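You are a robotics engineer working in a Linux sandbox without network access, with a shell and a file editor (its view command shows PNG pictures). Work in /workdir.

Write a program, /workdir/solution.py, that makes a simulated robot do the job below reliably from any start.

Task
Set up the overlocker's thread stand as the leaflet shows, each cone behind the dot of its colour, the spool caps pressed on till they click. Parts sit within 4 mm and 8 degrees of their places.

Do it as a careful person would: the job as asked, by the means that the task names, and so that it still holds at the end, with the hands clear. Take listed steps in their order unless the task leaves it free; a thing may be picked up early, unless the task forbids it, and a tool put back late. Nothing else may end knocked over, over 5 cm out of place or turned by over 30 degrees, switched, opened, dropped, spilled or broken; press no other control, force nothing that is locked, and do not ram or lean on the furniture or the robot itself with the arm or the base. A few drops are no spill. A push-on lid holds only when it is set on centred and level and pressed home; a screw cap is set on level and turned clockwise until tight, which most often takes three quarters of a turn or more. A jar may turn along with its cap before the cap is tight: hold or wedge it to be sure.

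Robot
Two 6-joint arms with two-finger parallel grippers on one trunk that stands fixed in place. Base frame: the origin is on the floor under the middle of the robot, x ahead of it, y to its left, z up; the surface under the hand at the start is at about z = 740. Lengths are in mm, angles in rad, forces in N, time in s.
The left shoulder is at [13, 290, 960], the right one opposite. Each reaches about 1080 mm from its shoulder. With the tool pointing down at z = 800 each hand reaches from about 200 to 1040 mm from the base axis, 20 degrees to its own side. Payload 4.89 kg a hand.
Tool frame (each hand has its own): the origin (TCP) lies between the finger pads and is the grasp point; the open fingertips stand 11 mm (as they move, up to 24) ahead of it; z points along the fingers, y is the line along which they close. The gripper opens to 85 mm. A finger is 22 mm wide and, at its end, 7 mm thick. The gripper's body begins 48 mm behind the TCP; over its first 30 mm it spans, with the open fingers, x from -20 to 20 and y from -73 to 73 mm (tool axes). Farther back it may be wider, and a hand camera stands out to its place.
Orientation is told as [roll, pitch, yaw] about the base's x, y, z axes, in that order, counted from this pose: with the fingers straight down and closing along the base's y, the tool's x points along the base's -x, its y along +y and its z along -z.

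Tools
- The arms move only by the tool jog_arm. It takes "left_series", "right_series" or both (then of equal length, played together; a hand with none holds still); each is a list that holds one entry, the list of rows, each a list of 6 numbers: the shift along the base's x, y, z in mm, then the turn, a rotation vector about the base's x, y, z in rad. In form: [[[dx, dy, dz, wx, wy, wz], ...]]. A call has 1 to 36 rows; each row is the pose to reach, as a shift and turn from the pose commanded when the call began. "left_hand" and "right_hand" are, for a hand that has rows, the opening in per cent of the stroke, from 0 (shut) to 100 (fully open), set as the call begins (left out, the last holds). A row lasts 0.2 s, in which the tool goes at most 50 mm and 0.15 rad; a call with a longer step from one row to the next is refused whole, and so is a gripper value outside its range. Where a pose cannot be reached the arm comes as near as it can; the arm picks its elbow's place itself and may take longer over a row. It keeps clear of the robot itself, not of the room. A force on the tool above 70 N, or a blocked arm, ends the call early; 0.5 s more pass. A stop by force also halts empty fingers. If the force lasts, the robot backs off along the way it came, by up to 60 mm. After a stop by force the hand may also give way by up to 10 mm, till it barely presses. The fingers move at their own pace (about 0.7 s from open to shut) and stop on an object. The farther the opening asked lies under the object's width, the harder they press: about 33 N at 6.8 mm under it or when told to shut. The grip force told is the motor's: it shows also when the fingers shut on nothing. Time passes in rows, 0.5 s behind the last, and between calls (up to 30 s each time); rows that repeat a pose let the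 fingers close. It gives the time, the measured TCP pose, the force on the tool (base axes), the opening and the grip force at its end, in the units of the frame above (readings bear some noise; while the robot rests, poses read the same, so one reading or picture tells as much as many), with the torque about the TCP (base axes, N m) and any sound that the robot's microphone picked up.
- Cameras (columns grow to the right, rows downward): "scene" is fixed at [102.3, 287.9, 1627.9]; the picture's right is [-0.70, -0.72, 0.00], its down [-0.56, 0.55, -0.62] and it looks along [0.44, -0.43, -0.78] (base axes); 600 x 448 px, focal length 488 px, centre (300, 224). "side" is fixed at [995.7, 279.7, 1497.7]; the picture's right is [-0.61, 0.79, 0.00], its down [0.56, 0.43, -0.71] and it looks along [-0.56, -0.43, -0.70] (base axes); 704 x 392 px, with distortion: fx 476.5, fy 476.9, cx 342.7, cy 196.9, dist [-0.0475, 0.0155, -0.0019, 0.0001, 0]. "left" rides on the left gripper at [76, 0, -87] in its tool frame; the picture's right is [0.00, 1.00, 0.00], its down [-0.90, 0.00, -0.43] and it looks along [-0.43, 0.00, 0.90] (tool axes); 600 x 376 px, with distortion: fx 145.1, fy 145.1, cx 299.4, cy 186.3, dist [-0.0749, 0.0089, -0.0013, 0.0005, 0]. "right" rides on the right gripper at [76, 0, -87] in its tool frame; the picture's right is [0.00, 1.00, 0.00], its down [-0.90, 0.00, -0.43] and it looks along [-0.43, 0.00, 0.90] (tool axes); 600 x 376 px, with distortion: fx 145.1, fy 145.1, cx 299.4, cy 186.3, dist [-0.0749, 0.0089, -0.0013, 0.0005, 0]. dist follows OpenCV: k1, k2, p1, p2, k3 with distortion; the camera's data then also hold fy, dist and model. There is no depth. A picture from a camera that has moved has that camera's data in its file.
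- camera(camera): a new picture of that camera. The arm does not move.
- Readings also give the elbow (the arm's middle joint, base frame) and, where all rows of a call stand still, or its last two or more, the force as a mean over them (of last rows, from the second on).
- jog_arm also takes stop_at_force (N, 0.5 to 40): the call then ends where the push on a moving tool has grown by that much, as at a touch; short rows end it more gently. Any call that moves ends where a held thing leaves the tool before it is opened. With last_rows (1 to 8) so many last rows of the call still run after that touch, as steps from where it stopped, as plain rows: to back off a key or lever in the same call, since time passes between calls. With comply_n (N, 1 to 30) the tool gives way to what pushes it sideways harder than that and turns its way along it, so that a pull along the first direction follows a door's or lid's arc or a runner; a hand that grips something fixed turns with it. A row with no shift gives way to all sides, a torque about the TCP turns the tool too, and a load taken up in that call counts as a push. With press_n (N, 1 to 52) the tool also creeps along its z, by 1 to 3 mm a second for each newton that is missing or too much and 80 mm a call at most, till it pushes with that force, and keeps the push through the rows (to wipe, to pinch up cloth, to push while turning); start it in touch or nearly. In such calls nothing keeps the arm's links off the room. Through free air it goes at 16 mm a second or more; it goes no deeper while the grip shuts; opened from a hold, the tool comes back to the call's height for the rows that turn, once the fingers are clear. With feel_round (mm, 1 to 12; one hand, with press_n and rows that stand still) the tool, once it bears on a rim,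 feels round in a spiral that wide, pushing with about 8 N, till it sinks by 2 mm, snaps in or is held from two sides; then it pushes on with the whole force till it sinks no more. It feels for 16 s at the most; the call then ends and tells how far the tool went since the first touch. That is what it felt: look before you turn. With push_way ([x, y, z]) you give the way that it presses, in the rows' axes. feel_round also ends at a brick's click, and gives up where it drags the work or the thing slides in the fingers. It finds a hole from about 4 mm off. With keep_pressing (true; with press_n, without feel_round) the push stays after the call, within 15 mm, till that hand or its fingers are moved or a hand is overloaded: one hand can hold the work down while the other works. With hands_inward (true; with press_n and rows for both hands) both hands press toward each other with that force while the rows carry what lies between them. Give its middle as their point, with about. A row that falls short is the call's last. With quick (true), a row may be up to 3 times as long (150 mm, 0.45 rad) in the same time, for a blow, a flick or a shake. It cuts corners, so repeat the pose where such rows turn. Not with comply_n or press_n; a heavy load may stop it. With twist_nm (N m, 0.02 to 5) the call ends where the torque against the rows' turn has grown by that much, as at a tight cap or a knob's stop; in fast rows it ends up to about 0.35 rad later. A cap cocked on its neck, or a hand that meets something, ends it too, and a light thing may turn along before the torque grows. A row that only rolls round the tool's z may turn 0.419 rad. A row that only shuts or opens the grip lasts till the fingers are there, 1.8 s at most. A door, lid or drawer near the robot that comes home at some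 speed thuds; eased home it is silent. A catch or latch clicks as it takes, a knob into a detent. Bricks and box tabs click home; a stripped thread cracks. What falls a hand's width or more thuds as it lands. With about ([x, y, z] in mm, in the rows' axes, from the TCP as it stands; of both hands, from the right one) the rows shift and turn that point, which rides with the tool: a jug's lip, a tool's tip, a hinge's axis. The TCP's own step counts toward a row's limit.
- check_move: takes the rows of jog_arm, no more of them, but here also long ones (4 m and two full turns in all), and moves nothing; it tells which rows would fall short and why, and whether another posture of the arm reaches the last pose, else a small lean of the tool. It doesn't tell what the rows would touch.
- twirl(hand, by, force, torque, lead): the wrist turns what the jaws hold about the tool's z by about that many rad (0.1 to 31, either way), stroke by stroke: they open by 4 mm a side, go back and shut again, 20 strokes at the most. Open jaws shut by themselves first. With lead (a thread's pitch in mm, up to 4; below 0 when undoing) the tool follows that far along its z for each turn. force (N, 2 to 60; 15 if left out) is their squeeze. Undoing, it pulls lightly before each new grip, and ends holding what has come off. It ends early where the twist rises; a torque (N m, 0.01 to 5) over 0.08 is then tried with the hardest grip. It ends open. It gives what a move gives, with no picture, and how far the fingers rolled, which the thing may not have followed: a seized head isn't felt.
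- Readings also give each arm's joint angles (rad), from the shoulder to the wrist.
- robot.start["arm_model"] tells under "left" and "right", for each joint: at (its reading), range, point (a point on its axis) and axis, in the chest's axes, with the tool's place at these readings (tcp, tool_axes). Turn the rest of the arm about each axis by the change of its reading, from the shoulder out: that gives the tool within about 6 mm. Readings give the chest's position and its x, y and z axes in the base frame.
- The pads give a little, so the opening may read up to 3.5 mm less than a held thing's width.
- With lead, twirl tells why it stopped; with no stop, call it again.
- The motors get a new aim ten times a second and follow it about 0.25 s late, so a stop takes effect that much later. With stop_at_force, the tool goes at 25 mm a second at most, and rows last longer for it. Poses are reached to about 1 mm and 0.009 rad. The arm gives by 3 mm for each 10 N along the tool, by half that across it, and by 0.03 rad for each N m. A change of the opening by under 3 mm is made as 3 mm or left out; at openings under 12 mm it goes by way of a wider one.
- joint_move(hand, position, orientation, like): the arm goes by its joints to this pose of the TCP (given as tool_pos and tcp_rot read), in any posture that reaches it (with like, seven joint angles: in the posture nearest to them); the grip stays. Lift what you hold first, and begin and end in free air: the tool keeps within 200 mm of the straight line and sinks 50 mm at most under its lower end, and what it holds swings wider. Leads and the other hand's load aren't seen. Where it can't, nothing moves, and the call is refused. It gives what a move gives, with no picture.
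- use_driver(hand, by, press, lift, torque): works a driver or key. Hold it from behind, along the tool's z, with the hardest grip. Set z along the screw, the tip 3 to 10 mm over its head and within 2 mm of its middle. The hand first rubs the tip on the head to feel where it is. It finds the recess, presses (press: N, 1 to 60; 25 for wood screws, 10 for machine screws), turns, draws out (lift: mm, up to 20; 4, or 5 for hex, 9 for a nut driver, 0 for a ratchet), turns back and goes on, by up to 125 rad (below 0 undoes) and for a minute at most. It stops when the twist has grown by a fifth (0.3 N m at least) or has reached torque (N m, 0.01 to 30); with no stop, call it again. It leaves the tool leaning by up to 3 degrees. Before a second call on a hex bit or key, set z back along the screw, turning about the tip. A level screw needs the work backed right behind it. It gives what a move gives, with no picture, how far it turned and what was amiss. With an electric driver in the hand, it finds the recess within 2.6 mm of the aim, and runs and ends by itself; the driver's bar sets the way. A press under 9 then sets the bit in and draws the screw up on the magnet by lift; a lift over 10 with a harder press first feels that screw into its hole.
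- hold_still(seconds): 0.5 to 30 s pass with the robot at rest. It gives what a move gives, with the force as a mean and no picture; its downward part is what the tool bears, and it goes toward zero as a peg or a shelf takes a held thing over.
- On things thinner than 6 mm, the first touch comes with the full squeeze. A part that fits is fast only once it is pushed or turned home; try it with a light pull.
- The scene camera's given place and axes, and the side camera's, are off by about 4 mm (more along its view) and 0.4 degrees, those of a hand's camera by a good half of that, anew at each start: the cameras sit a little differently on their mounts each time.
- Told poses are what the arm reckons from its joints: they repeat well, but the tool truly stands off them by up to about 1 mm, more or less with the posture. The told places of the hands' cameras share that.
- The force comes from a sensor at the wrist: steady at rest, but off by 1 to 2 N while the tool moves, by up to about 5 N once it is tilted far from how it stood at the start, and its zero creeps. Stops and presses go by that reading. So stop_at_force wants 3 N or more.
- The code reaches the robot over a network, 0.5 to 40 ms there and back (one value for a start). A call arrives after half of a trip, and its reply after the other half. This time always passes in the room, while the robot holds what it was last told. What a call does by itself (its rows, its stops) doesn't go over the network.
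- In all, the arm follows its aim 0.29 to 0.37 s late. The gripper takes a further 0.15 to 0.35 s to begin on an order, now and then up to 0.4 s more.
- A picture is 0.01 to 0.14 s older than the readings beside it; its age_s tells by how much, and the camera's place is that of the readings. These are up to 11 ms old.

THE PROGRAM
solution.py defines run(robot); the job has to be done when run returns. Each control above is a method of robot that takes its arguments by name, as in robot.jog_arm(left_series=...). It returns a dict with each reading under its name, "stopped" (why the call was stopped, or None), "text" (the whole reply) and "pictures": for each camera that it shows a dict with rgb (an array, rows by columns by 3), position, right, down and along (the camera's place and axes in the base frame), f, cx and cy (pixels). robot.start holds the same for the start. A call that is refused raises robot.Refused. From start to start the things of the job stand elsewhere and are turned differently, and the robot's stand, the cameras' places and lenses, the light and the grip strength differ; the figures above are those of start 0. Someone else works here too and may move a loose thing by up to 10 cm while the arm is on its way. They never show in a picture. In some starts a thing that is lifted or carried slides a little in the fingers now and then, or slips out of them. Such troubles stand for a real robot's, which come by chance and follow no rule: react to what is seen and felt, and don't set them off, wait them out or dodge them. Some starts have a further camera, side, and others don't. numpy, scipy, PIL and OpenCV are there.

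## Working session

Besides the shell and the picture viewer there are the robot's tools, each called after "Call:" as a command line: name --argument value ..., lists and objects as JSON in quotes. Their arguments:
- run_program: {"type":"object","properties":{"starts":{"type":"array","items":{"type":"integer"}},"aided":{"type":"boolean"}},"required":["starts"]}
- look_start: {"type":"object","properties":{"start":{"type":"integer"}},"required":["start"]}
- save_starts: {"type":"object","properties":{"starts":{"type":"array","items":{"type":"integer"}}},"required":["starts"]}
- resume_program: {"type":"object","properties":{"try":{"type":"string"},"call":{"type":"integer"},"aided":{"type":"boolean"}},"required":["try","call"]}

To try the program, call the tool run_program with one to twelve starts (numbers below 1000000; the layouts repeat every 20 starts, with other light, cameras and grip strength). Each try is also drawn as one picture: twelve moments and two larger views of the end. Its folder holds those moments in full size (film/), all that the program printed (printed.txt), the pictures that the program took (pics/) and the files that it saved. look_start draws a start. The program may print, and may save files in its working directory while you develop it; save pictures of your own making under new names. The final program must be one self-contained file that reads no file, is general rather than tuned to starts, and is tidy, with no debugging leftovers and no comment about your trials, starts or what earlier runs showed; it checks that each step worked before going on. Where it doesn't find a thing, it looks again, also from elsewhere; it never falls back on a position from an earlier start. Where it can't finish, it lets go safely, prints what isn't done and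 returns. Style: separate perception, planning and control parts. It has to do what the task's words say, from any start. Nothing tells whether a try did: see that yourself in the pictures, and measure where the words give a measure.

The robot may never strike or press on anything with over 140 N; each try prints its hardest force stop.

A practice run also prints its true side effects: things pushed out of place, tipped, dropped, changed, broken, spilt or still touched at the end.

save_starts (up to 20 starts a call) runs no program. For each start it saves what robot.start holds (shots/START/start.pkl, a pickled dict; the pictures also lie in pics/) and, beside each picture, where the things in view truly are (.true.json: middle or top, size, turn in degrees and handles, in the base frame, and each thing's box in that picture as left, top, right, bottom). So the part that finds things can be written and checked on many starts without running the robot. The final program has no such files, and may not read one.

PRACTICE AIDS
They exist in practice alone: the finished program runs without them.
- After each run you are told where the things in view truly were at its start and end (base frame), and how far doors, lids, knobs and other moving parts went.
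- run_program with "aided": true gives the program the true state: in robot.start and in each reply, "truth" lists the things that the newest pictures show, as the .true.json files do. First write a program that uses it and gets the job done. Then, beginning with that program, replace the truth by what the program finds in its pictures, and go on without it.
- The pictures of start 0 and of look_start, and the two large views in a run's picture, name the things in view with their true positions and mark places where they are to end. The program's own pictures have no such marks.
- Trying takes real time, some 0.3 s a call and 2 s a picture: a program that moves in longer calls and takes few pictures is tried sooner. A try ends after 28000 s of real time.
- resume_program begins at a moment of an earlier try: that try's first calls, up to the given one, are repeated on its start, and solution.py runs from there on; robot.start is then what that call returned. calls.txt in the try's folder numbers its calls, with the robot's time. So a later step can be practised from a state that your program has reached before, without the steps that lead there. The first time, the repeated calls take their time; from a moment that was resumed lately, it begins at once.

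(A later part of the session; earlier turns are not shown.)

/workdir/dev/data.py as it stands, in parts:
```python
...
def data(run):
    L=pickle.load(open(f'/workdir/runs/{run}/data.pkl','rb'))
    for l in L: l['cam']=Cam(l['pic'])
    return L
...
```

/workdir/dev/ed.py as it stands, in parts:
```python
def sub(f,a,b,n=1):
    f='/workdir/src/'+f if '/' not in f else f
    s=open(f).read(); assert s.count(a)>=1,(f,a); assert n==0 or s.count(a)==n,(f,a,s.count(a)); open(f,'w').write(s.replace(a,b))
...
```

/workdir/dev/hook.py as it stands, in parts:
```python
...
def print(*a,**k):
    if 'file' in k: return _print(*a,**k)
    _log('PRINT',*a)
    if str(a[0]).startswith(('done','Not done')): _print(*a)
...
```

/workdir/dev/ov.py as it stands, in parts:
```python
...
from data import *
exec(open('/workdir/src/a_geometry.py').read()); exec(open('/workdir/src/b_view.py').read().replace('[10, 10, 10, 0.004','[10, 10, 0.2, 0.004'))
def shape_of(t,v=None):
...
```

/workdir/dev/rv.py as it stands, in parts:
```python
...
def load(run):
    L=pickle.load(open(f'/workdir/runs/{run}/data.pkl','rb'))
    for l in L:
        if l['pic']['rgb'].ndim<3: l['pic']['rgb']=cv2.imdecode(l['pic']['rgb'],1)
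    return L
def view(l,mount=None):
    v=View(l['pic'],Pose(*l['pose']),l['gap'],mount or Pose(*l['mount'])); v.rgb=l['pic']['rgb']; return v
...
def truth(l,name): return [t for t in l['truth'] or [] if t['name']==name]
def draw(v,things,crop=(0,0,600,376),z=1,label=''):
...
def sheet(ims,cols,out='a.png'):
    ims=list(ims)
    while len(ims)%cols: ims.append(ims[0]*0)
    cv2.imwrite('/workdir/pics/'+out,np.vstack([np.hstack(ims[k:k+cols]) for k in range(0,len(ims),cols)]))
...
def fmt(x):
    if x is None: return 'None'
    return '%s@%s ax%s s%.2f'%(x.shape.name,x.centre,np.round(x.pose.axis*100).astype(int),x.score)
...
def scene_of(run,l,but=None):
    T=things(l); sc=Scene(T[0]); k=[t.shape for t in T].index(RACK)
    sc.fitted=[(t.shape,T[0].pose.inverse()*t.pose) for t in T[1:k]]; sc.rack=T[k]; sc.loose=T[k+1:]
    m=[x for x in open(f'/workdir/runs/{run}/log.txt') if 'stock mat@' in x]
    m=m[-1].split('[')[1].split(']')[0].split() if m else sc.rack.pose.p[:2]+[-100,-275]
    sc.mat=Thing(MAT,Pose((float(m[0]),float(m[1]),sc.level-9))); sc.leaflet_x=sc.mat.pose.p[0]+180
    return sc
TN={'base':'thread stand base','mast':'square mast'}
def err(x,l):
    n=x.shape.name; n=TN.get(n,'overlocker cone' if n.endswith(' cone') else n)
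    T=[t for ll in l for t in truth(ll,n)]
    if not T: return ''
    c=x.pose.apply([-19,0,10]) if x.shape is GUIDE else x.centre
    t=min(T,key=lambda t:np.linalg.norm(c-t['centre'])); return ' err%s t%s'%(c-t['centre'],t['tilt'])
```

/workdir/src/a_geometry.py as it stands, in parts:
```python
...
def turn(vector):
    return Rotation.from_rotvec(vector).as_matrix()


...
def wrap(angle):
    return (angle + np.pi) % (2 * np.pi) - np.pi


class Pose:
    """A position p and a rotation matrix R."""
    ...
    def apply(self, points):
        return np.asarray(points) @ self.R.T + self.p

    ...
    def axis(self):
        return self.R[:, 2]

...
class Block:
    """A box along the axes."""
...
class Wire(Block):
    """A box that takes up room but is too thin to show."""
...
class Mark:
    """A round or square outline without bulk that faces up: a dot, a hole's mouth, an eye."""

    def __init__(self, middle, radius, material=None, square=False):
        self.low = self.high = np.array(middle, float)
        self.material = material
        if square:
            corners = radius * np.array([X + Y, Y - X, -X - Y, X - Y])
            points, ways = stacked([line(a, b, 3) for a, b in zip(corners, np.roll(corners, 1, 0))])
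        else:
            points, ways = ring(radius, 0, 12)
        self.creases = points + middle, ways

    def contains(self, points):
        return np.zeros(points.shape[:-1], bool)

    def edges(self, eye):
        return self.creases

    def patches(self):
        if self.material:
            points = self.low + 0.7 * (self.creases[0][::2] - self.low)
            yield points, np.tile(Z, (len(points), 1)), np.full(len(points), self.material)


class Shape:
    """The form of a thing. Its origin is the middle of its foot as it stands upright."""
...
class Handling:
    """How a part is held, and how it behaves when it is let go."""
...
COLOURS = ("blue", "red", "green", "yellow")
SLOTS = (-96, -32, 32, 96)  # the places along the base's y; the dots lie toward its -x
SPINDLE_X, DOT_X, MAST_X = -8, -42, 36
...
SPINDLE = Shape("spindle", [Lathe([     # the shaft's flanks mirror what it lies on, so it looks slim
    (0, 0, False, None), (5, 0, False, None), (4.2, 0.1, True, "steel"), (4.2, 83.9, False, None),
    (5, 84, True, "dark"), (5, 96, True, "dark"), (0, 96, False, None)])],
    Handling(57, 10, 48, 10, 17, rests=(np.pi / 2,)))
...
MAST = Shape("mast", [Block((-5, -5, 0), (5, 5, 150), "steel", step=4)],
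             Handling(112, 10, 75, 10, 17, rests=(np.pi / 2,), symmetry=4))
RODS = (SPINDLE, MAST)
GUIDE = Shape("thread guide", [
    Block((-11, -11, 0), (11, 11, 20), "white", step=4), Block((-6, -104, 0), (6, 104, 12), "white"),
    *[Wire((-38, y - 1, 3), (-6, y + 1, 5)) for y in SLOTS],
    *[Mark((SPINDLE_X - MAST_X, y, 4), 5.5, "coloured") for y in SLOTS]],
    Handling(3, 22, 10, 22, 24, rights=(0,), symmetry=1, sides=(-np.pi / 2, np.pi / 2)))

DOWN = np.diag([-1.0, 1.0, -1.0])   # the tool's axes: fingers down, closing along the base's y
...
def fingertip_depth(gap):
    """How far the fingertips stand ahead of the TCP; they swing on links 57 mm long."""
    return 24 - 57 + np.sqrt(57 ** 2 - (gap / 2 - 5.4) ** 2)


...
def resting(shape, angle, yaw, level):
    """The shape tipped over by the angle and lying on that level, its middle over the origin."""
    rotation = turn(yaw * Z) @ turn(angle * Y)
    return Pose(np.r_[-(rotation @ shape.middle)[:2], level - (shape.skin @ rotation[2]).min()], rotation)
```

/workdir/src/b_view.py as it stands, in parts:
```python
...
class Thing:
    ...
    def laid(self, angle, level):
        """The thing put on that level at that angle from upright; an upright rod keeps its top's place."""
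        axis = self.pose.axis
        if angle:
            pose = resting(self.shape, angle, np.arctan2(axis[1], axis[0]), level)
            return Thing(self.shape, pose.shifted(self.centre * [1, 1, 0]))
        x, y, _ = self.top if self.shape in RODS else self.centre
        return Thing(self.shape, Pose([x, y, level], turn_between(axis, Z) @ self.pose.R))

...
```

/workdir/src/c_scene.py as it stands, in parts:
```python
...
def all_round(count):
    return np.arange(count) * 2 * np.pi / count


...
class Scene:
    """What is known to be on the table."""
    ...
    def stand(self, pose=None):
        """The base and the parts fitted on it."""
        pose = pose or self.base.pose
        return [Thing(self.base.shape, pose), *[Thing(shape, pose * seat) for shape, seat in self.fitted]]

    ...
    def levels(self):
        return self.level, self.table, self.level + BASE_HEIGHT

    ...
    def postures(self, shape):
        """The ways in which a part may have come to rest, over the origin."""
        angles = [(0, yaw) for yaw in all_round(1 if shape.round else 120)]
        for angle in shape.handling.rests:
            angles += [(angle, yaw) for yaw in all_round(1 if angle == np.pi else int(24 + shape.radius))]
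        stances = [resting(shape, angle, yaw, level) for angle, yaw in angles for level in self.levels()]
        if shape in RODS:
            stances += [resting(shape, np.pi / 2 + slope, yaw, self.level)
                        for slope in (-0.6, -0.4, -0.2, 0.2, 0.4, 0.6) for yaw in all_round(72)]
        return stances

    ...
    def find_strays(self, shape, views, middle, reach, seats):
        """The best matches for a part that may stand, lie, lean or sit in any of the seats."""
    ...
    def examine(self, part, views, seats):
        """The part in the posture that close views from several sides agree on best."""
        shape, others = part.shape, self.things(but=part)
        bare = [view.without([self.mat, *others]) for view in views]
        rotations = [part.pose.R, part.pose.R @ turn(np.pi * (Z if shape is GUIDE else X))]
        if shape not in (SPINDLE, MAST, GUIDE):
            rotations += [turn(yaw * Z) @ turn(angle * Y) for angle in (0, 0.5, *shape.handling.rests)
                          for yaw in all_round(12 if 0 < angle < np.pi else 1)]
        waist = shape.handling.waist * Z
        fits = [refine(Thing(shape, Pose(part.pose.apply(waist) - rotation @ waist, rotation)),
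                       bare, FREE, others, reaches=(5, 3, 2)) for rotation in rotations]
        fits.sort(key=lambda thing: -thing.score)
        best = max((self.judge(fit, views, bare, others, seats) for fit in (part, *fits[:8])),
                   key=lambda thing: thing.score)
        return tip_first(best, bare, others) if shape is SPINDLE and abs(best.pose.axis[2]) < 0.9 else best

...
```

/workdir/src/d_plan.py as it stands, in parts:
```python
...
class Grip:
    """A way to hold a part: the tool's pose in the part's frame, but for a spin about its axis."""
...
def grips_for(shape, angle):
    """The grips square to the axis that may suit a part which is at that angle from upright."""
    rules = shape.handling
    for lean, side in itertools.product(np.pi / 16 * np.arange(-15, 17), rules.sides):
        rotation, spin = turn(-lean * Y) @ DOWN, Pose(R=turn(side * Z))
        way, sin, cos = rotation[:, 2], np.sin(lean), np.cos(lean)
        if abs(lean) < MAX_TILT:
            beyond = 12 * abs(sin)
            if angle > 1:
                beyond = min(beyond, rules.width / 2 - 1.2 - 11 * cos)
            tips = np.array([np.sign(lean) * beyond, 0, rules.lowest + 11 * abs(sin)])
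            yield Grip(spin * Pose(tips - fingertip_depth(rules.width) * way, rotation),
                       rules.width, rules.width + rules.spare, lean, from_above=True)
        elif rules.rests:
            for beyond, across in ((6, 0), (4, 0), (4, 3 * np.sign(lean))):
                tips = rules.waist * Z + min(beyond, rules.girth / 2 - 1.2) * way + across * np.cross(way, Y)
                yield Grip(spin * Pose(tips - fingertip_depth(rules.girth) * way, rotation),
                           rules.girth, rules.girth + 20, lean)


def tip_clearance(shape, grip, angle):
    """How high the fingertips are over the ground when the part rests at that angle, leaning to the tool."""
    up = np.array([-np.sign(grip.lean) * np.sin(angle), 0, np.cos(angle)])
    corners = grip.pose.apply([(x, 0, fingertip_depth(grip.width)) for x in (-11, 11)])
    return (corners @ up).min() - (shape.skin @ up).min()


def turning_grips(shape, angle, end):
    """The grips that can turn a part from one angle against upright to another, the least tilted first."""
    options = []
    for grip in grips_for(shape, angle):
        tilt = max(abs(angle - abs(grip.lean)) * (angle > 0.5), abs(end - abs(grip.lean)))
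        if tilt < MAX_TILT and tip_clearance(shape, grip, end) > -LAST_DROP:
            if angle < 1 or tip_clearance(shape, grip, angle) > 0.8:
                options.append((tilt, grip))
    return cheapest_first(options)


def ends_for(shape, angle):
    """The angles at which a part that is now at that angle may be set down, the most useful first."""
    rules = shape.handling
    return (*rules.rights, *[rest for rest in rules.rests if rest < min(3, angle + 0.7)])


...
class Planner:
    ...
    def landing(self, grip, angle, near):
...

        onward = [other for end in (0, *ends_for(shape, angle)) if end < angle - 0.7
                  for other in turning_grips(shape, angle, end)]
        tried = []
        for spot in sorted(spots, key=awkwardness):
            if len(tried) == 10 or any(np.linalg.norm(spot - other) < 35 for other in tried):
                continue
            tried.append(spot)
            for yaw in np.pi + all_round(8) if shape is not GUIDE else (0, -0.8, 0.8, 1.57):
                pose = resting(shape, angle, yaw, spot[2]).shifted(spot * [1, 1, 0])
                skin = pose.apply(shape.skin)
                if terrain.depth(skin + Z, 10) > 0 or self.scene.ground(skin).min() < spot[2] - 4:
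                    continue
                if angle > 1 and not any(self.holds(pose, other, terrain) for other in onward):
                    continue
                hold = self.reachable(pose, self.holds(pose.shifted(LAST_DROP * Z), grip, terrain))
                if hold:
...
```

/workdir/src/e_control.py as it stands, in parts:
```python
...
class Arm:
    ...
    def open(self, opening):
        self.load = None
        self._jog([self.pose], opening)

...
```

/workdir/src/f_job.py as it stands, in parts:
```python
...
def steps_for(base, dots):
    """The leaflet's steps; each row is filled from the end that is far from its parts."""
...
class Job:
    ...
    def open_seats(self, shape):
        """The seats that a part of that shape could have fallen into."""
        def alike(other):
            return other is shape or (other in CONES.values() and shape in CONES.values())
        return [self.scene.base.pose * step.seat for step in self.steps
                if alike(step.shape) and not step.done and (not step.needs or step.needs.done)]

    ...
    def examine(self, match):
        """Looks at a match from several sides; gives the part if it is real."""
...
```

```bash
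cd /workdir && cat dev/hook.py
```

```text
# ---- dev hook ----
import pickle, time, traceback, collections
_OUT=open('log.txt','w'); _PICS=[]; _S=dict(job=None,truth=[],clock=0,taps=0); _ERR=[]
def _log(*a): print('%.1f'%_S['clock'],*a,file=_OUT,flush=True)
np.set_printoptions(precision=1,suppress=True,linewidth=220)
def _fmt(x):
    if isinstance(x,Thing): return '%s@%s ax%s s%.2f'%(x.shape.name,x.centre,np.round(x.pose.axis*100).astype(int),x.score)+_vs(x)
    if isinstance(x,Pose): return 'P%s z%s y%s'%(x.p,np.round(x.axis*100).astype(int),np.round(x.R[:,1]*100).astype(int))
    if isinstance(x,Plan): return 'Plan lean %.2f above %s w %.0f give %.1f spot %s'%(x.grip.lean,x.grip.from_above,x.grip.width,x.grip.give,x.spot and _fmt(x.spot))
    if isinstance(x,(list,tuple)): return '['+', '.join(map(_fmt,x))+']'
    if isinstance(x,(View,Planner,Terrain)): return type(x).__name__
    if isinstance(x,(Shape,Arm)): return x.name
    if isinstance(x,float): return '%.2f'%x
    return str(x)
def _vs(x):
    n=x.shape.name; n={'base':'thread stand base','mast':'square mast'}.get(n,'overlocker cone' if n.endswith(' cone') else n)
    c=x.pose.apply([-19,0,10]) if x.shape is GUIDE else x.centre
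    T=[t for t in _S['truth'] if t['name']==n]
    if not T: return ''
    t=min(T,key=lambda t:np.linalg.norm(c-t['centre'])); return ' (err %s tilt %s)'%(c-t['centre'],t['tilt'])
def _trace(cls,name,args=True):
    f=getattr(cls,name) if cls else globals()[name]
    def g(*a,**k):
        t0=time.process_time()
        try: r=f(*a,**k)
        except Mishap as e: _log('  !',name,e); raise
        except Exception: _log('CRASH',traceback.format_exc()); _print('CRASH',traceback.format_exc()[-600:]); raise
        _log(name,_fmt(a[1:] if cls else a[:2]) if args else '','->',_fmt(r),'cpu%.1f'%(time.process_time()-t0)); return r
    if cls: setattr(cls,name,g)
    else: globals()[name]=g
for n in ('measure','locate','check_seated','slide_home','look_for_base','relocate_base','set_down','pick','attempt'): _trace(Job,n)
_trace(Planner,'to_seat',False); _trace(Planner,'to_mat',False); _trace(Job,'make_room'); _trace(Job,'in_the_way'); _trace(Planner,'shove',False); _trace(Scene,'find_strays',False); _trace(Scene,'examine',False); _trace(Planner,'landing',False); _trace(None,'find_pushed',False); _trace(None,'measure_load'); _trace(None,'calibrate'); _trace(None,'read_dots',False)
def _after(cls,name,fn):
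    f=getattr(cls,name)
    def g(s,*a,**k):
        r=f(s,*a,**k); fn(s,r,*a); return r
    setattr(cls,name,g)
_after(Scene,'take_stock',lambda s,r,v:[_log('  stock',_fmt(t)) for t in s.things()[1:]+[s.mat]])
_after(Scene,'follow_base',lambda s,r,*a:_log('follow_base',r,_fmt(s.base)))
def _sh(s,r,step,level):
    if not r: _S['taps']+=1; _ERR.append(step.shape.name)
    if s.arm.load: _log('  short %.1f'%(s.arm.held().pose.p[2]-level),_fmt(s.arm.held()))
_after(Job,'slide_home',_sh)
class _Robot:
    def __init__(s,r): s.r=r; s.start=r.start; s.Refused=r.Refused; s.n=0
    def __getattr__(s,name):
        def call(**k):
            if name=='jog_arm': k=_fault(s,k)
            r=getattr(s.r,name)(**k); s.n+=1
            _S['clock']=r.get('clock',_S['clock']); _S['truth']=r.get('truth',[]) or _S['truth']
            h='left' if 'left_series' in k else 'right'
            extra=[l for l in r['text'].split('\n') if not l.startswith(('clock','left_','right_','chest')) and 'joints allow' not in l]
            if name=='jog_arm': _log('   jog',h[0],len(k[h+'_series'][0]),r[h+'_tool_pos'],r[h+'_tcp_rot'],'F',r[h+'_wrist_force'],'gap',r[h+'_finger_gap'],extra or '')
            elif name=='check_move' and 'every' not in r['text']: _log('   check',r['text'][:230])
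            elif name=='camera':
                a=getattr(_S['job'],k['camera']); p=dict(r['pictures'][k['camera']]); p['rgb']=cv2.imencode('.png',np.asarray(p['rgb']))[1]
                _PICS.append(dict(pic=p,h=a.name,pose=(a.pose.p,a.pose.R),gap=a.gap,mount=(a.mount.p,a.mount.R),truth=r.get('truth'),clock=_S['clock'],tag=str(len(_PICS)),
                    things=[(t.shape.name,t.pose.p,t.pose.R) for t in (_S['job'].scene.things() if _S['job'].scene else [])+([a.held()] if a.load else [])]))
                _log('   pic',len(_PICS)-1)
            return r
        return call
def _fault(s,k): return k
_print=print
def print(*a,**k):
    if 'file' in k: return _print(*a,**k)
    _log('PRINT',*a)
    if str(a[0]).startswith(('done','Not done')): _print(*a)
def run(robot):
    t0=time.process_time(); r=_Robot(robot); _S['job']=job=Job(r)
    try: job.run()
    except Exception: traceback.print_exc(); _log(traceback.format_exc())
    finally:
        pickle.dump(_PICS,open('data.pkl','wb'))
        print('done %d/18 clock %.0f cpu %.0f calls %d pics %d taps %s'%(sum(s.done for s in job.steps),_S['clock'],time.process_time()-t0,r.n,len(_PICS),dict(collections.Counter(_ERR))))
```

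```bash
cd /workdir && for d in runs/012_* runs/015_* runs/022_* runs/023_* runs/024_* runs/031_* runs/034_*; do python - "$d" <<'E'
import sys,re
d=sys.argv[1]
try: L=open(d+'/log.txt').read().split('\n')
except: sys.exit()
for i,l in enumerate(L):
    if 'PRINT' in l and 'slipped' in l:
        js=[x for x in L[max(0,i-25):i] if ' jog ' in x][-4:]
        print(d[5:],l.split(':')[-1])
        for j in js: print('    ',re.sub(r' +',' ',j)[:170])
E
done
```

```text
012_start0  the spool cap slipped out of the right hand
     538.5 jog r 9 [549.5, -399.8, 784.7] [-0.004, -0.005, 1.562] F [-0.1, -0.4, 1.0] gap 41.4 
     540.5 jog r 1 [549.5, -399.7, 784.8] [-0.004, -0.005, 1.562] F [-0.1, -0.2, 0.7] gap 20.0 
     541.7 jog r 3 [549.6, -399.7, 800.2] [-0.004, -0.005, 1.562] F [0.1, -0.2, -0.4] gap 20.0 
     545.1 jog r 27 [451.4, -225.0, 820.8] [0.002, 0.003, 1.562] F [0.4, -0.1, -0.2] gap 0.0 ['stopped in row 14 (right hand): the held thing left the tool; the commanded pose
012_start2  the cone holder slipped out of the right hand
     696.7 jog r 8 [502.0, -517.6, 780.9] [0.002, -0.002, 1.812] F [0.6, 0.0, -0.3] gap 44.1 
     698.4 jog r 1 [501.9, -517.5, 780.7] [0.002, -0.002, 1.812] F [0.6, -0.1, -0.5] gap 20.4 
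     699.7 jog r 3 [501.7, -517.6, 795.2] [0.002, -0.002, 1.812] F [0.8, 0.1, -1.1] gap 20.4 
     701.3 jog r 28 [463.8, -486.7, 816.2] [-0.002, 0.002, 1.812] F [1.0, 0.0, -0.5] gap 0.0 ['stopped in row 5 (right hand): the held thing left the tool; the commanded pose 
015_start111  the thread guide slipped out of the left hand
     700.2 jog l 9 [419.0, -39.7, 775.1] [0.0, 0.005, -1.582] F [0.2, 0.3, 0.8] gap 45.6 
     702.5 jog l 1 [418.9, -39.7, 775.0] [-0.002, 0.005, -1.582] F [0.4, 0.1, 1.1] gap 22.0 
     703.7 jog l 3 [418.8, -39.7, 789.7] [0.0, 0.005, -1.582] F [0.2, -0.5, -1.1] gap 22.0 
     706.7 jog l 24 [447.3, -39.4, 856.9] [0.0, 0.003, -1.573] F [-0.7, 0.6, -0.6] gap 0.0 ['stopped in row 13 (left hand): the held thing left the tool; the commanded pose is
022_start306  the cone holder slipped out of the fingers
     429.6 jog r 9 [625.7, -204.8, 780.4] [0.002, -0.002, 1.569] F [0.1, 0.0, 0.2] gap 43.7 
     432.2 jog r 1 [625.7, -204.8, 780.4] [0.0, -0.002, 1.569] F [-0.1, 0.4, 0.8] gap 22.0 
     433.7 jog r 3 [625.5, -205.0, 795.5] [0.0, -0.002, 1.569] F [-0.2, 0.2, -0.6] gap 22.0 
     436.2 jog r 20 [683.3, -143.3, 813.8] [0.002, 0.0, 1.435] F [-0.9, 0.1, 0.1] gap 0.0 ['stopped in row 9 (right hand): the held thing left the tool; the commanded pose is 
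023_start308  the spindle slipped out of the fingers
     150.0 jog l 12 [543.9, 229.7, 830.5] [-0.002, -0.004, -1.574] F [-0.7, 0.1, 0.6] gap 26.4 
     151.6 jog l 1 [543.8, 229.7, 830.4] [-0.002, -0.004, -1.574] F [-0.4, 0.0, 0.6] gap 9.9 
     153.1 jog l 4 [544.0, 229.7, 862.5] [-0.002, -0.004, -1.574] F [0.2, -0.2, -1.0] gap 9.9 
     156.8 jog l 28 [463.9, 17.0, 865.0] [0.0, 0.0, -1.572] F [-0.4, 0.9, 0.4] gap 0.0 ['stopped in row 16 (left hand): the held thing left the tool; the commanded pose is now
023_start309  the yellow cone slipped out of the fingers
     472.2 jog l 10 [286.7, 280.2, 806.3] [-0.002, 0.002, -1.574] F [0.0, 0.7, -0.2] gap 61.9 
     474.6 jog l 1 [286.8, 280.2, 806.4] [0.0, 0.0, -1.574] F [-2.1, 0.5, 5.8] gap 40.0 
     475.9 jog l 3 [286.6, 280.4, 820.9] [0.0, 0.0, -1.574] F [-0.2, -0.2, -1.3] gap 40.0 
     479.8 jog l 22 [417.9, 165.3, 918.6] [0.001, 0.002, -1.564] F [-0.2, 0.5, -0.3] gap 0.0 ['heard: thud', 'stopped in row 17 (left hand): the held thing left the tool; the 
023_start312  the thread guide slipped out of the fingers
     723.3 jog r 8 [369.7, -68.4, 775.9] [0.0, -0.005, 1.079] F [0.3, 0.4, 2.0] gap 46.0 
     725.6 jog r 1 [369.7, -68.5, 775.9] [0.0, -0.005, 1.079] F [0.3, 0.5, 1.8] gap 22.1 
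     726.9 jog r 3 [369.4, -68.5, 791.8] [0.0, -0.003, 1.079] F [-0.1, 0.4, 0.4] gap 22.1 
     730.7 jog r 24 [434.5, -83.1, 903.8] [-0.002, -0.007, 1.421] F [0.3, 0.8, 1.2] gap 0.0 ['stopped in row 16 (right hand): the held thing left the tool; the commanded pose 
023_start313  the yellow cone slipped out of the fingers
     539.2 jog l 10 [345.5, 120.8, 804.9] [-0.002, -0.002, -1.571] F [0.2, -0.3, 0.7] gap 61.9 
     541.7 jog l 1 [345.4, 120.8, 805.3] [0.002, 0.006, -1.571] F [0.5, -0.7, 0.2] gap 40.0 
     543.0 jog l 3 [345.4, 120.7, 820.0] [0.002, 0.006, -1.571] F [-0.1, -0.3, -0.6] gap 40.0 
     545.5 jog l 21 [419.2, 61.3, 839.9] [0.0, 0.0, -1.578] F [0.3, -0.2, 0.1] gap 0.0 ['stopped in row 10 (left hand): the held thing left the tool; the commanded pose is now
024_start315  the red cone slipped out of the fingers
     473.5 jog l 10 [446.2, 289.7, 805.1] [0.002, 0.0, -2.353] F [-0.1, -0.2, 0.2] gap 62.8 
     475.9 jog l 1 [446.3, 289.7, 805.4] [0.002, 0.0, -2.353] F [0.3, -0.2, 0.4] gap 39.2 
     477.2 jog l 3 [446.0, 289.6, 819.7] [0.002, 0.0, -2.353] F [0.1, -0.5, -0.8] gap 39.2 
     479.3 jog l 26 [475.2, 207.9, 843.6] [-0.002, 0.0, -2.114] F [-0.3, -0.7, -0.6] gap 0.0 ['stopped in row 9 (left hand): the held thing left the tool; the commanded pose i
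024_start317  the spindle slipped out of the fingers
     122.7 jog l 12 [745.5, 325.2, 829.9] [0.002, -0.003, -1.574] F [0.8, -0.8, 0.1] gap 27.3 
     124.1 jog l 1 [745.4, 325.2, 829.9] [0.003, -0.003, -1.574] F [0.7, -0.7, 0.0] gap 9.9 
     125.5 jog l 4 [745.6, 325.1, 862.2] [0.003, -0.003, -1.574] F [0.7, 0.0, -1.5] gap 9.9 
     130.2 jog l 35 [662.3, 27.6, 863.8] [-0.003, 0.0, -1.572] F [1.1, -0.4, -0.9] gap 0.0 ['stopped in row 22 (left hand): the held thing left the tool; the commanded pose is
024_start318  the blue cone slipped out of the fingers
     399.3 jog l 10 [406.2, 214.7, 805.4] [-0.002, 0.002, -1.571] F [0.5, 1.0, 1.2] gap 61.2 
     401.5 jog l 1 [406.3, 214.7, 805.6] [-0.003, 0.002, -1.571] F [0.7, 1.0, 0.8] gap 40.1 
     402.8 jog l 3 [406.6, 214.7, 821.0] [-0.003, 0.002, -1.571] F [1.1, 1.1, 0.4] gap 40.1 
     407.9 jog l 35 [498.5, -67.6, 896.4] [0.005, 0.007, -1.569] F [0.9, 1.4, 1.4] gap 2.4 ['stopped in row 23 (left hand): the held thing left the tool; the commanded pose is
031_start507  the red cone slipped out of the fingers
     453.1 jog l 10 [639.2, 189.8, 807.5] [0.002, 0.196, -2.356] F [0.9, 0.3, 0.0] gap 61.6 
     455.5 jog l 1 [639.3, 189.7, 807.5] [0.003, 0.196, -2.356] F [0.8, 0.3, 0.5] gap 38.8 
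     456.8 jog l 3 [639.0, 189.8, 822.6] [0.003, 0.196, -2.358] F [1.2, 0.6, -1.5] gap 38.8 
     458.5 jog l 22 [606.9, 158.0, 854.5] [0.005, 0.187, -2.234] F [1.1, 0.8, 0.1] gap 0.0 ['stopped in row 6 (left hand): the held thing left the tool; the commanded pose is 
034_start519  the cone holder slipped out of the fingers
     295.3 jog r 9 [621.1, -376.0, 779.5] [0.007, 0.0, 1.567] F [1.2, 0.9, -0.1] gap 43.1 
     296.9 jog r 1 [621.1, -376.0, 779.5] [0.007, 0.0, 1.567] F [1.1, 0.9, -0.3] gap 21.3 
     298.2 jog r 3 [621.0, -375.9, 794.7] [0.007, 0.0, 1.567] F [0.1, 0.5, -0.1] gap 21.3 
     302.5 jog r 36 [711.9, -138.8, 821.3] [0.002, 0.002, 1.859] F [0.7, 0.8, -0.4] gap 0.0 ['stopped in row 19 (right hand): the held thing left the tool; the commanded pose 
```

```bash
cd /workdir && cp -r src dev/src_before_guide && cat dev/ed.py dev/resume.py && cat > /tmp/e.py <<'E'
exec(open('/workdir/dev/ed.py').read())
sub('a_geometry','''    """A round or square outline without bulk that faces up: a dot, a hole's mouth, an eye."""''',
 '''    """A level round or square outline without bulk: a dot, a hole's mouth, an eye."""''')
sub('a_geometry','''        if self.material:
            points = self.low + 0.7 * (self.creases[0][::2] - self.low)
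            yield points, np.tile(Z, (len(points), 1)), np.full(len(points), self.material)
''','''        for normal in (Z, -Z) if self.material else ():
            points = self.low + 0.7 * (self.creases[0][::2] - self.low)
            yield points, np.tile(normal, (len(points), 1)), np.full(len(points), self.material)
''')
sub('a_geometry','''GUIDE = Shape("thread guide", [
    Block((-11, -11, 0), (11, 11, 20), "white", step=4), Block((-6, -104, 0), (6, 104, 12), "white"),
    *[Wire((-38, y - 1, 3), (-6, y + 1, 5)) for y in SLOTS],
    *[Mark((SPINDLE_X - MAST_X, y, 4), 5.5, "coloured") for y in SLOTS]],
    Handling(3, 22, 10, 22, 24, rights=(0,), symmetry=1, sides=(-np.pi / 2, np.pi / 2)))
''','''EYES, EYE_WIDTH = np.array([(SPINDLE_X - MAST_X, y, 4) for y in SLOTS]), 11
GUIDE = Shape("thread guide", [
    Block((-11, -11, 0), (11, 11, 20), "white", step=4), Block((-6, -104, 0), (6, 104, 12), "white"),
    Mark((0, 0, 0), 5.3, square=True), *[Wire((-38, y - 1, 3), (-6, y + 1, 5)) for y in SLOTS],
    *[Mark(eye, EYE_WIDTH / 2, "coloured") for eye in EYES]],
    Handling(3, 22, 10, 22, 24, rests=(np.pi / 2, np.pi), rights=(0, 0.3), symmetry=1,
             sides=(-np.pi / 2, np.pi / 2)))
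''')
sub('b_view','''        if angle:
            pose = resting(self.shape, angle, np.arctan2(axis[1], axis[0]), level)
''','''        if angle:
            heading = np.cross(self.pose.R[:, 1], Z) if self.shape is GUIDE else axis
            pose = resting(self.shape, angle, np.arctan2(heading[1], heading[0]), level)
''')
sub('c_scene','''        angles = [(0, yaw) for yaw in all_round(1 if shape.round else 120)]
        for angle in shape.handling.rests:
            angles += [(angle, yaw) for yaw in all_round(1 if angle == np.pi else int(24 + shape.radius))]
        stances = [resting(shape, angle, yaw, level) for angle, yaw in angles for level in self.levels()]
''','''        stances = [resting(shape, angle, yaw, level) for angle in (0, *shape.handling.rests)
                   for yaw in all_round(1 if shape.round and angle in (0, np.pi) else int(24 + shape.radius))
                   for level in self.levels()]
''')
sub('c_scene','''        if shape not in (SPINDLE, MAST, GUIDE):
''','''        if shape is GUIDE:
            rotations += [rotation @ turn(roll * Y) for rotation in rotations for roll in all_round(12)[1:]]
        elif shape not in RODS:
''')
sub('d_plan','''        elif rules.rests:
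            for beyond''','''        elif shape is not GUIDE:
            for beyond''')
sub('d_plan','''def tip_clearance(''','''def eye_grips():
    """The grips on the thread guide's eyes, by which it can be turned over."""
    for eye, lean, spin in itertools.product(EYES, np.pi / 16 * np.arange(4, 20), (0, np.pi)):
        rotation = turn(-lean * Y) @ DOWN @ turn(spin * Z)
        pose = Pose(eye + (8 - fingertip_depth(EYE_WIDTH)) * rotation[:, 2], rotation)
        yield Grip(pose, EYE_WIDTH, EYE_WIDTH + 16, lean)


def tip_clearance(''')
sub('d_plan','''    for grip in grips_for(shape, angle):
        tilt''','''    for grip in eye_grips() if shape is GUIDE and angle > 0.5 else grips_for(shape, angle):
        tilt''')
sub('d_plan','if rest < min(3, angle + 0.7)])','if rest < angle + 0.7])')
sub('d_plan','''            for yaw in np.pi + all_round(8) if shape is not GUIDE else (0, -0.8, 0.8, 1.57):''',
'''            for yaw in np.pi * (shape is not GUIDE) + np.array(sorted(wrap(all_round(8)), key=abs)):''')
E
python /tmp/e.py && cat > /tmp/t.py <<'E'
exec(open('/workdir/dev/rv.py').read())
ims=[]
for run,i0 in (('036_start425',158),('036_start427',151),('036_start439',213)):
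    L=load(run); sc=scene_of(run,L[i0]); V=[view(L[i]) for i in (i0,i0+1,i0+2)]
    print(run,[ (t['centre'],t['tilt']) for l in L[i0:i0+3] for t in truth(l,'thread guide')][:1],[fmt(t) for t in sc.loose])
    t0=time.time()
    F=sc.find_strays(GUIDE,V,sc.base.pose.p[:2]+[20,0],(170,220),[])
    print(time.time()-t0)
    for f in F: print('  ',fmt(f),err(f,L[i0:i0+3]))
    ims+=[draw(v,sc.stand()+F[:1],z=1) for v in V]
sheet(ims,3)
E
python /tmp/t.py
```

```text
def sub(f,a,b,n=1):
    f='/workdir/src/'+f if '/' not in f else f
    s=open(f).read(); assert s.count(a)>=1,(f,a); assert n==0 or s.count(a)==n,(f,a,s.count(a)); open(f,'w').write(s.replace(a,b))
def between(f,a,b,new):
    """replace from the start of a up to (not including) b"""
    f='/workdir/src/'+f if '/' not in f else f
    s=open(f).read(); assert s.count(a)==1,(f,a,s.count(a)); i=s.index(a); j=s.index(b,i+1) if b else len(s); open(f,'w').write(s[:i]+new+s[j:])


# ---- resume from a logged picture (dev) ----
def _restore(job):
    SH={s.name:s for s in [BASE,RACK,SPINDLE,HOLDER,CAP,MAST,GUIDE,*CONES.values()]}
    L=pickle.load(open(f'/workdir/runs/{RUN}/data.pkl','rb')); L=[l for l in L if l['clock']<=T0+.06]; l=L[-1]
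    T=[Thing(SH[n],Pose(p,R)) for n,p,R in l['things']]; sc=Scene(T[0]); k=[t.shape for t in T].index(RACK)
    sc.fitted=[(t.shape,T[0].pose.inverse()*t.pose) for t in T[1:k]]; sc.rack=T[k]; sc.loose=T[k+1:]
    m=[x for x in open(f'/workdir/runs/{RUN}/log.txt') if 'stock mat@' in x][-1].split('[')[1].split(']')[0].split()
    sc.mat=Thing(MAT,Pose((float(m[0]),float(m[1]),sc.level-9))); sc.leaflet_x=sc.mat.pose.p[0]+180
    job.scene=sc; job.arm=getattr(job,l['h'])
    for x in L: getattr(job,x['h']).mount=Pose(*x['mount'])
    job.steps=steps_for(sc.base,COLOURS)
    for s in job.steps: s.done=any(sh is s.shape and np.linalg.norm(p.p-s.seat.p)<1 for sh,p in sc.fitted)
    job.missing.update({SH[n]:np.array(p,float) for n,p in MISSING})
    for n in FORGET: job.forget([t for t in sc.loose if t.shape.name==n][-1])
Job.get_to_know_table=_restore
_Robot0=_Robot.__init__
def _init(s,r):
    _Robot0(s,r); s.start=dict(r.start)
    if 'left_tool_pos' not in s.start or 'right_tool_pos' not in s.start: s.start.update(r.hold_still(seconds=0.5))
    s.start.setdefault('chest position',[0,0,960])
    s.start.setdefault('arm_model',{n:dict(point=[[60,420*k,0]]) for n,k in (('left',1),('right',-1))})
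_Robot.__init__=_init
025_start400 709.5 4 [([-31, 63, 35], 0.71)]
025_start400 819.0 3 [([93, -109, 14], 0.59), ([-8, 96, 101], 0.4)]
025_start401 686.0 2 [([120, 34, 2], 0.76)]
025_start402 501.8 4 [([-83, -71, 11], 0.57), ([-233, 2, 39], 0.17), ([-229, 24, 38], 0.15)]
025_start402 584.5 3 [([-142, -107, 14], 0.47)]
025_start406 710.6 3 [([-85, -45, 10], 0.62)]
025_start409 1464.6 1 [([22, -68, 34], 0.72), ([20, -133, 35], 0.2)]
025_start410 775.5 4 [([76, -243, 11], 0.66)]
025_start410 887.3 2 [([18, -53, 36], 0.55), ([47, 153, 13], 0.19)]
025_start419 737.1 4 [([74, -197, 14], 0.51), ([68, -202, 35], 0.21)]
029_start401 1298.9 1 [([-8, -96, 99], 0.5)]
029_start401 3759.0 2 [([-7, -97, 99], 0.59), ([104, 25, 5], 0.46), ([-7, -33, 98], 0.26), ([-29, -123, 38], 0.24)]
029_start404 678.7 4 [([28, 42, 34], 0.72)]
029_start404 763.0 3 [([-98, -55, 24], 0.6), ([-252, 22, 2], 0.32), ([-249, -52, 6], 0.31), ([-243, -21, 39], 0.22)]
029_start407 1030.3 3 [([-97, -73, 11], 0.51), ([-249, -59, 37], 0.37), ([-251, -75, 6], 0.29)]
029_start408 1564.7 3 [([53, -271, 11], 0.69)]
029_start408 1669.2 1 [([46, -89, 35], 0.7), ([159, -243, 2], 0.19)]
029_start409 550.1 4 [([78, -72, 10], 0.64)]
029_start409 685.5 1 [([2, -184, 10], 0.72), ([-9, 32, 111], 0.16)]
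029_start410 918.0 4 [([154, -128, 5], 0.78)]
029_start410 1076.5 3 [([-94, -119, 11], 0.65), ([-249, -20, 6], 0.34), ([-241, -25, 39], 0.17)]Traceback (most recent call last):
  File "/tmp/e.py", line 2, in <module>
    sub('a_geometry','''    """A round or square outline without bulk that faces up: a dot, a hole's mouth, an eye."""''',
    ~~~^^^^^^^^^^^^^^^^^^^^^^^^^^^^^^^^^^^^^^^^^^^^^^^^^^^^^^^^^^^^^^^^^^^^^^^^^^^^^^^^^^^^^^^^^^^^^^^^^^^^^^^^^^^^^^^^^^^
     '''    """A level round or square outline without bulk: a dot, a hole's mouth, an eye."""''')
     ^^^^^^^^^^^^^^^^^^^^^^^^^^^^^^^^^^^^^^^^^^^^^^^^^^^^^^^^^^^^^^^^^^^^^^^^^^^^^^^^^^^^^^^^^^^^^
  File "<string>", line 3, in sub
FileNotFoundError: [Errno 2] No such file or directory: '/workdir/src/a_geometry'
```

```bash
cd /workdir && ls /tmp/*.py | tr '\n' ' '; mkdir -p /workdir/tmp && mv /tmp/e.py tmp/e.py && sed -i "s#f='/workdir/src/'+f if '/' not in f else f#f='/workdir/src/'+f.removesuffix('.py')+'.py' if '/' not in f else f#" dev/ed.py && python tmp/e.py && cat > tmp/t.py <<'E'
exec(open('/workdir/dev/rv.py').read())
ims=[]
for run,i0 in (('036_start425',158),('036_start427',151),('036_start439',213)):
    L=load(run); sc=scene_of(run,L[i0]); V=[view(L[i]) for i in (i0,i0+1,i0+2)]
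    print(run,[ (t['centre'],t['tilt']) for l in L[i0:i0+3] for t in truth(l,'thread guide')][:1],[fmt(t) for t in sc.loose])
    t0=time.time()
    F=sc.find_strays(GUIDE,V,sc.base.pose.p[:2]+[20,0],(170,220),[])
    print(time.time()-t0)
    for f in F: print('  ',fmt(f),err(f,L[i0:i0+3]))
    ims+=[draw(v,sc.stand()+F[:1],z=1) for v in V]
sheet(ims,3)
E
python tmp/t.py
```

```text
/tmp/b_old.py /tmp/cf.py /tmp/e.py /tmp/e1.py /tmp/e2.py /tmp/e3.py /tmp/e4.py /tmp/e5.py /tmp/e6.py /tmp/g.py /tmp/mem.py /tmp/t.py /tmp/t1.py /tmp/t2.py /tmp/t3.py /tmp/t4.py /tmp/t5.py /tmp/t6.py /tmp/t7.py 036_start425 [([584.0, -42.0, 783.0], 180)] []
9.632901191711426
   thread guide@[565.3 -42.4 783.7] ax[   8    1 -100] s0.55  err[ 0.2 -0.3  2.2] t180
036_start427 [([681.0, 10.0, 779.0], 159)] []
8.90404725074768
   thread guide@[666.4   8.8 791.9] ax[18 -1 98] s0.42  err[ 4.1 -1.4  9.4] t159
   thread guide@[ 796.6 -123.7  751.9] ax[-100    0    0] s0.16  err[ 115.6 -133.7   -8.1] t159
036_start439 [([833.0, -42.0, 789.0], 172)] ['spool cap@[ 816.2 -104.1  783.8] ax[  0   0 100] s0.00']
9.224820375442505
```

View /workdir/pics/a.png

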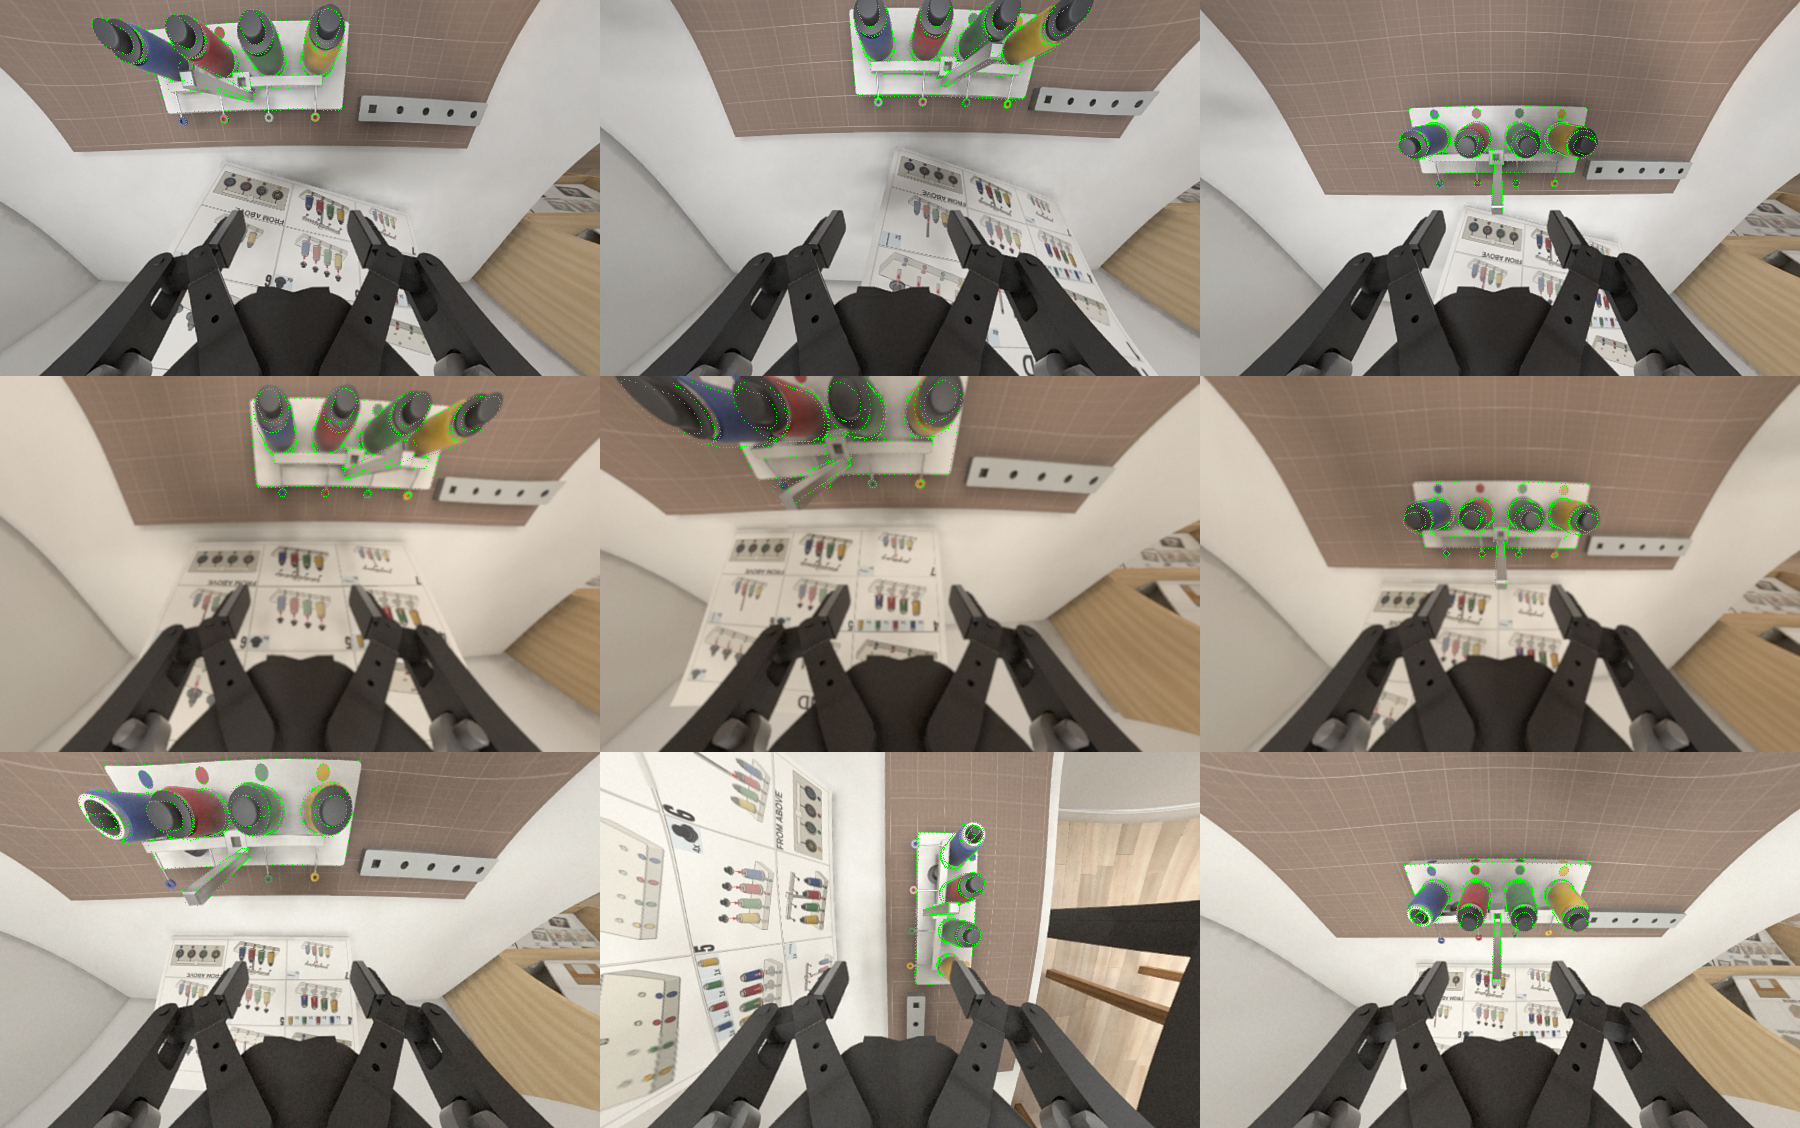

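```bash
cd /workdir && cat > dev/exset.py <<'E'
"""collect all examine events of fault runs -> dev/exset.pkl"""
exec(open('/workdir/dev/rv.py').read())
out=[]
for d in sorted(glob.glob('/workdir/runs/02[59]_*')+glob.glob('/workdir/runs/03[06]_*')+glob.glob('/workdir/runs/0[4-9]*')):
    run=os.path.basename(d)
    try: L=pickle.load(open(d+'/data.pkl','rb'))
    except Exception: continue
    cur=[]
    for line in open(d+'/log.txt'):
        w=line.split()
        if len(w)<2: continue
        if w[1]=='pic': cur.append(int(w[2]))
        elif w[1]=='examine':
            idx=[i for i in cur if L[i]['things'][-1][0]==L[cur[-1]]['things'][-1][0] and np.allclose(L[i]['things'][-1][1],L[cur[-1]]['things'][-1][1])]
            out.append(dict(run=run,t=float(w[0]),L=[L[i] for i in idx],idx=idx,res=line.strip())); cur=[]
        elif w[1] not in ('jog','check'): cur=[]
pickle.dump(out,open('/workdir/dev/exset.pkl','wb')); print(len(out))
E
python dev/exset.py; cat > dev/exrun.py <<'E'
"""exrun.py out [k n] : run Scene.examine on the offline set"""
exec(open('/workdir/dev/rv.py').read())
S=pickle.load(open('/workdir/dev/exset.pkl','rb'))
def case(e):
    for l in e['L']:
        if l['pic']['rgb'].ndim<3: l['pic']['rgb']=cv2.imdecode(l['pic']['rgb'],1)
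    sc=scene_of(e['run'],e['L'][-1]); V=[view(l) for l in e['L']]; m=sc.loose[-1]
    steps=steps_for(sc.base,COLOURS)
    for s in steps: s.done=any(sh is s.shape and np.linalg.norm(p.p-s.seat.p)<1 for sh,p in sc.fitted)
    j=Job.__new__(Job); j.scene=sc; j.steps=steps
    return sc,V,m,j.open_seats(m.shape)
def errs(x,L):
    n=x.shape.name; n=TN.get(n,'overlocker cone' if n.endswith(' cone') else n)
    T=[t for ll in L for t in truth(ll,n)]
    if not T: return 999,0,0
    c=x.pose.apply([-19,0,10]) if x.shape is GUIDE else x.centre
    t=min(T,key=lambda t:np.linalg.norm(c-t['centre'])); return np.linalg.norm(c-t['centre']),t['tilt'],np.degrees(x.tilt)
if __name__=='__main__':
    k,n=map(int,sys.argv[2:4]); R={}
    for i,e in enumerate(S):
        if i%n!=k: continue
        sc,V,m,seats=case(e); t0=time.process_time(); x=sc.examine(m,V,seats)
        R[i]=(e['run'],e['t'],m.shape.name,x.score,*errs(x,e['L']),errs(m,e['L'])[0],time.process_time()-t0); e['L']=None
    pickle.dump(R,open(f'/workdir/tmp/{sys.argv[1]}{k}.pkl','wb'))
E
export OMP_NUM_THREADS=1 OPENBLAS_NUM_THREADS=1; time (python dev/exrun.py old 0 2 & python dev/exrun.py old 1 2; wait)
```

```text
445
real	9m9.382s
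user	17m24.501s
sys	0m0.712s
```

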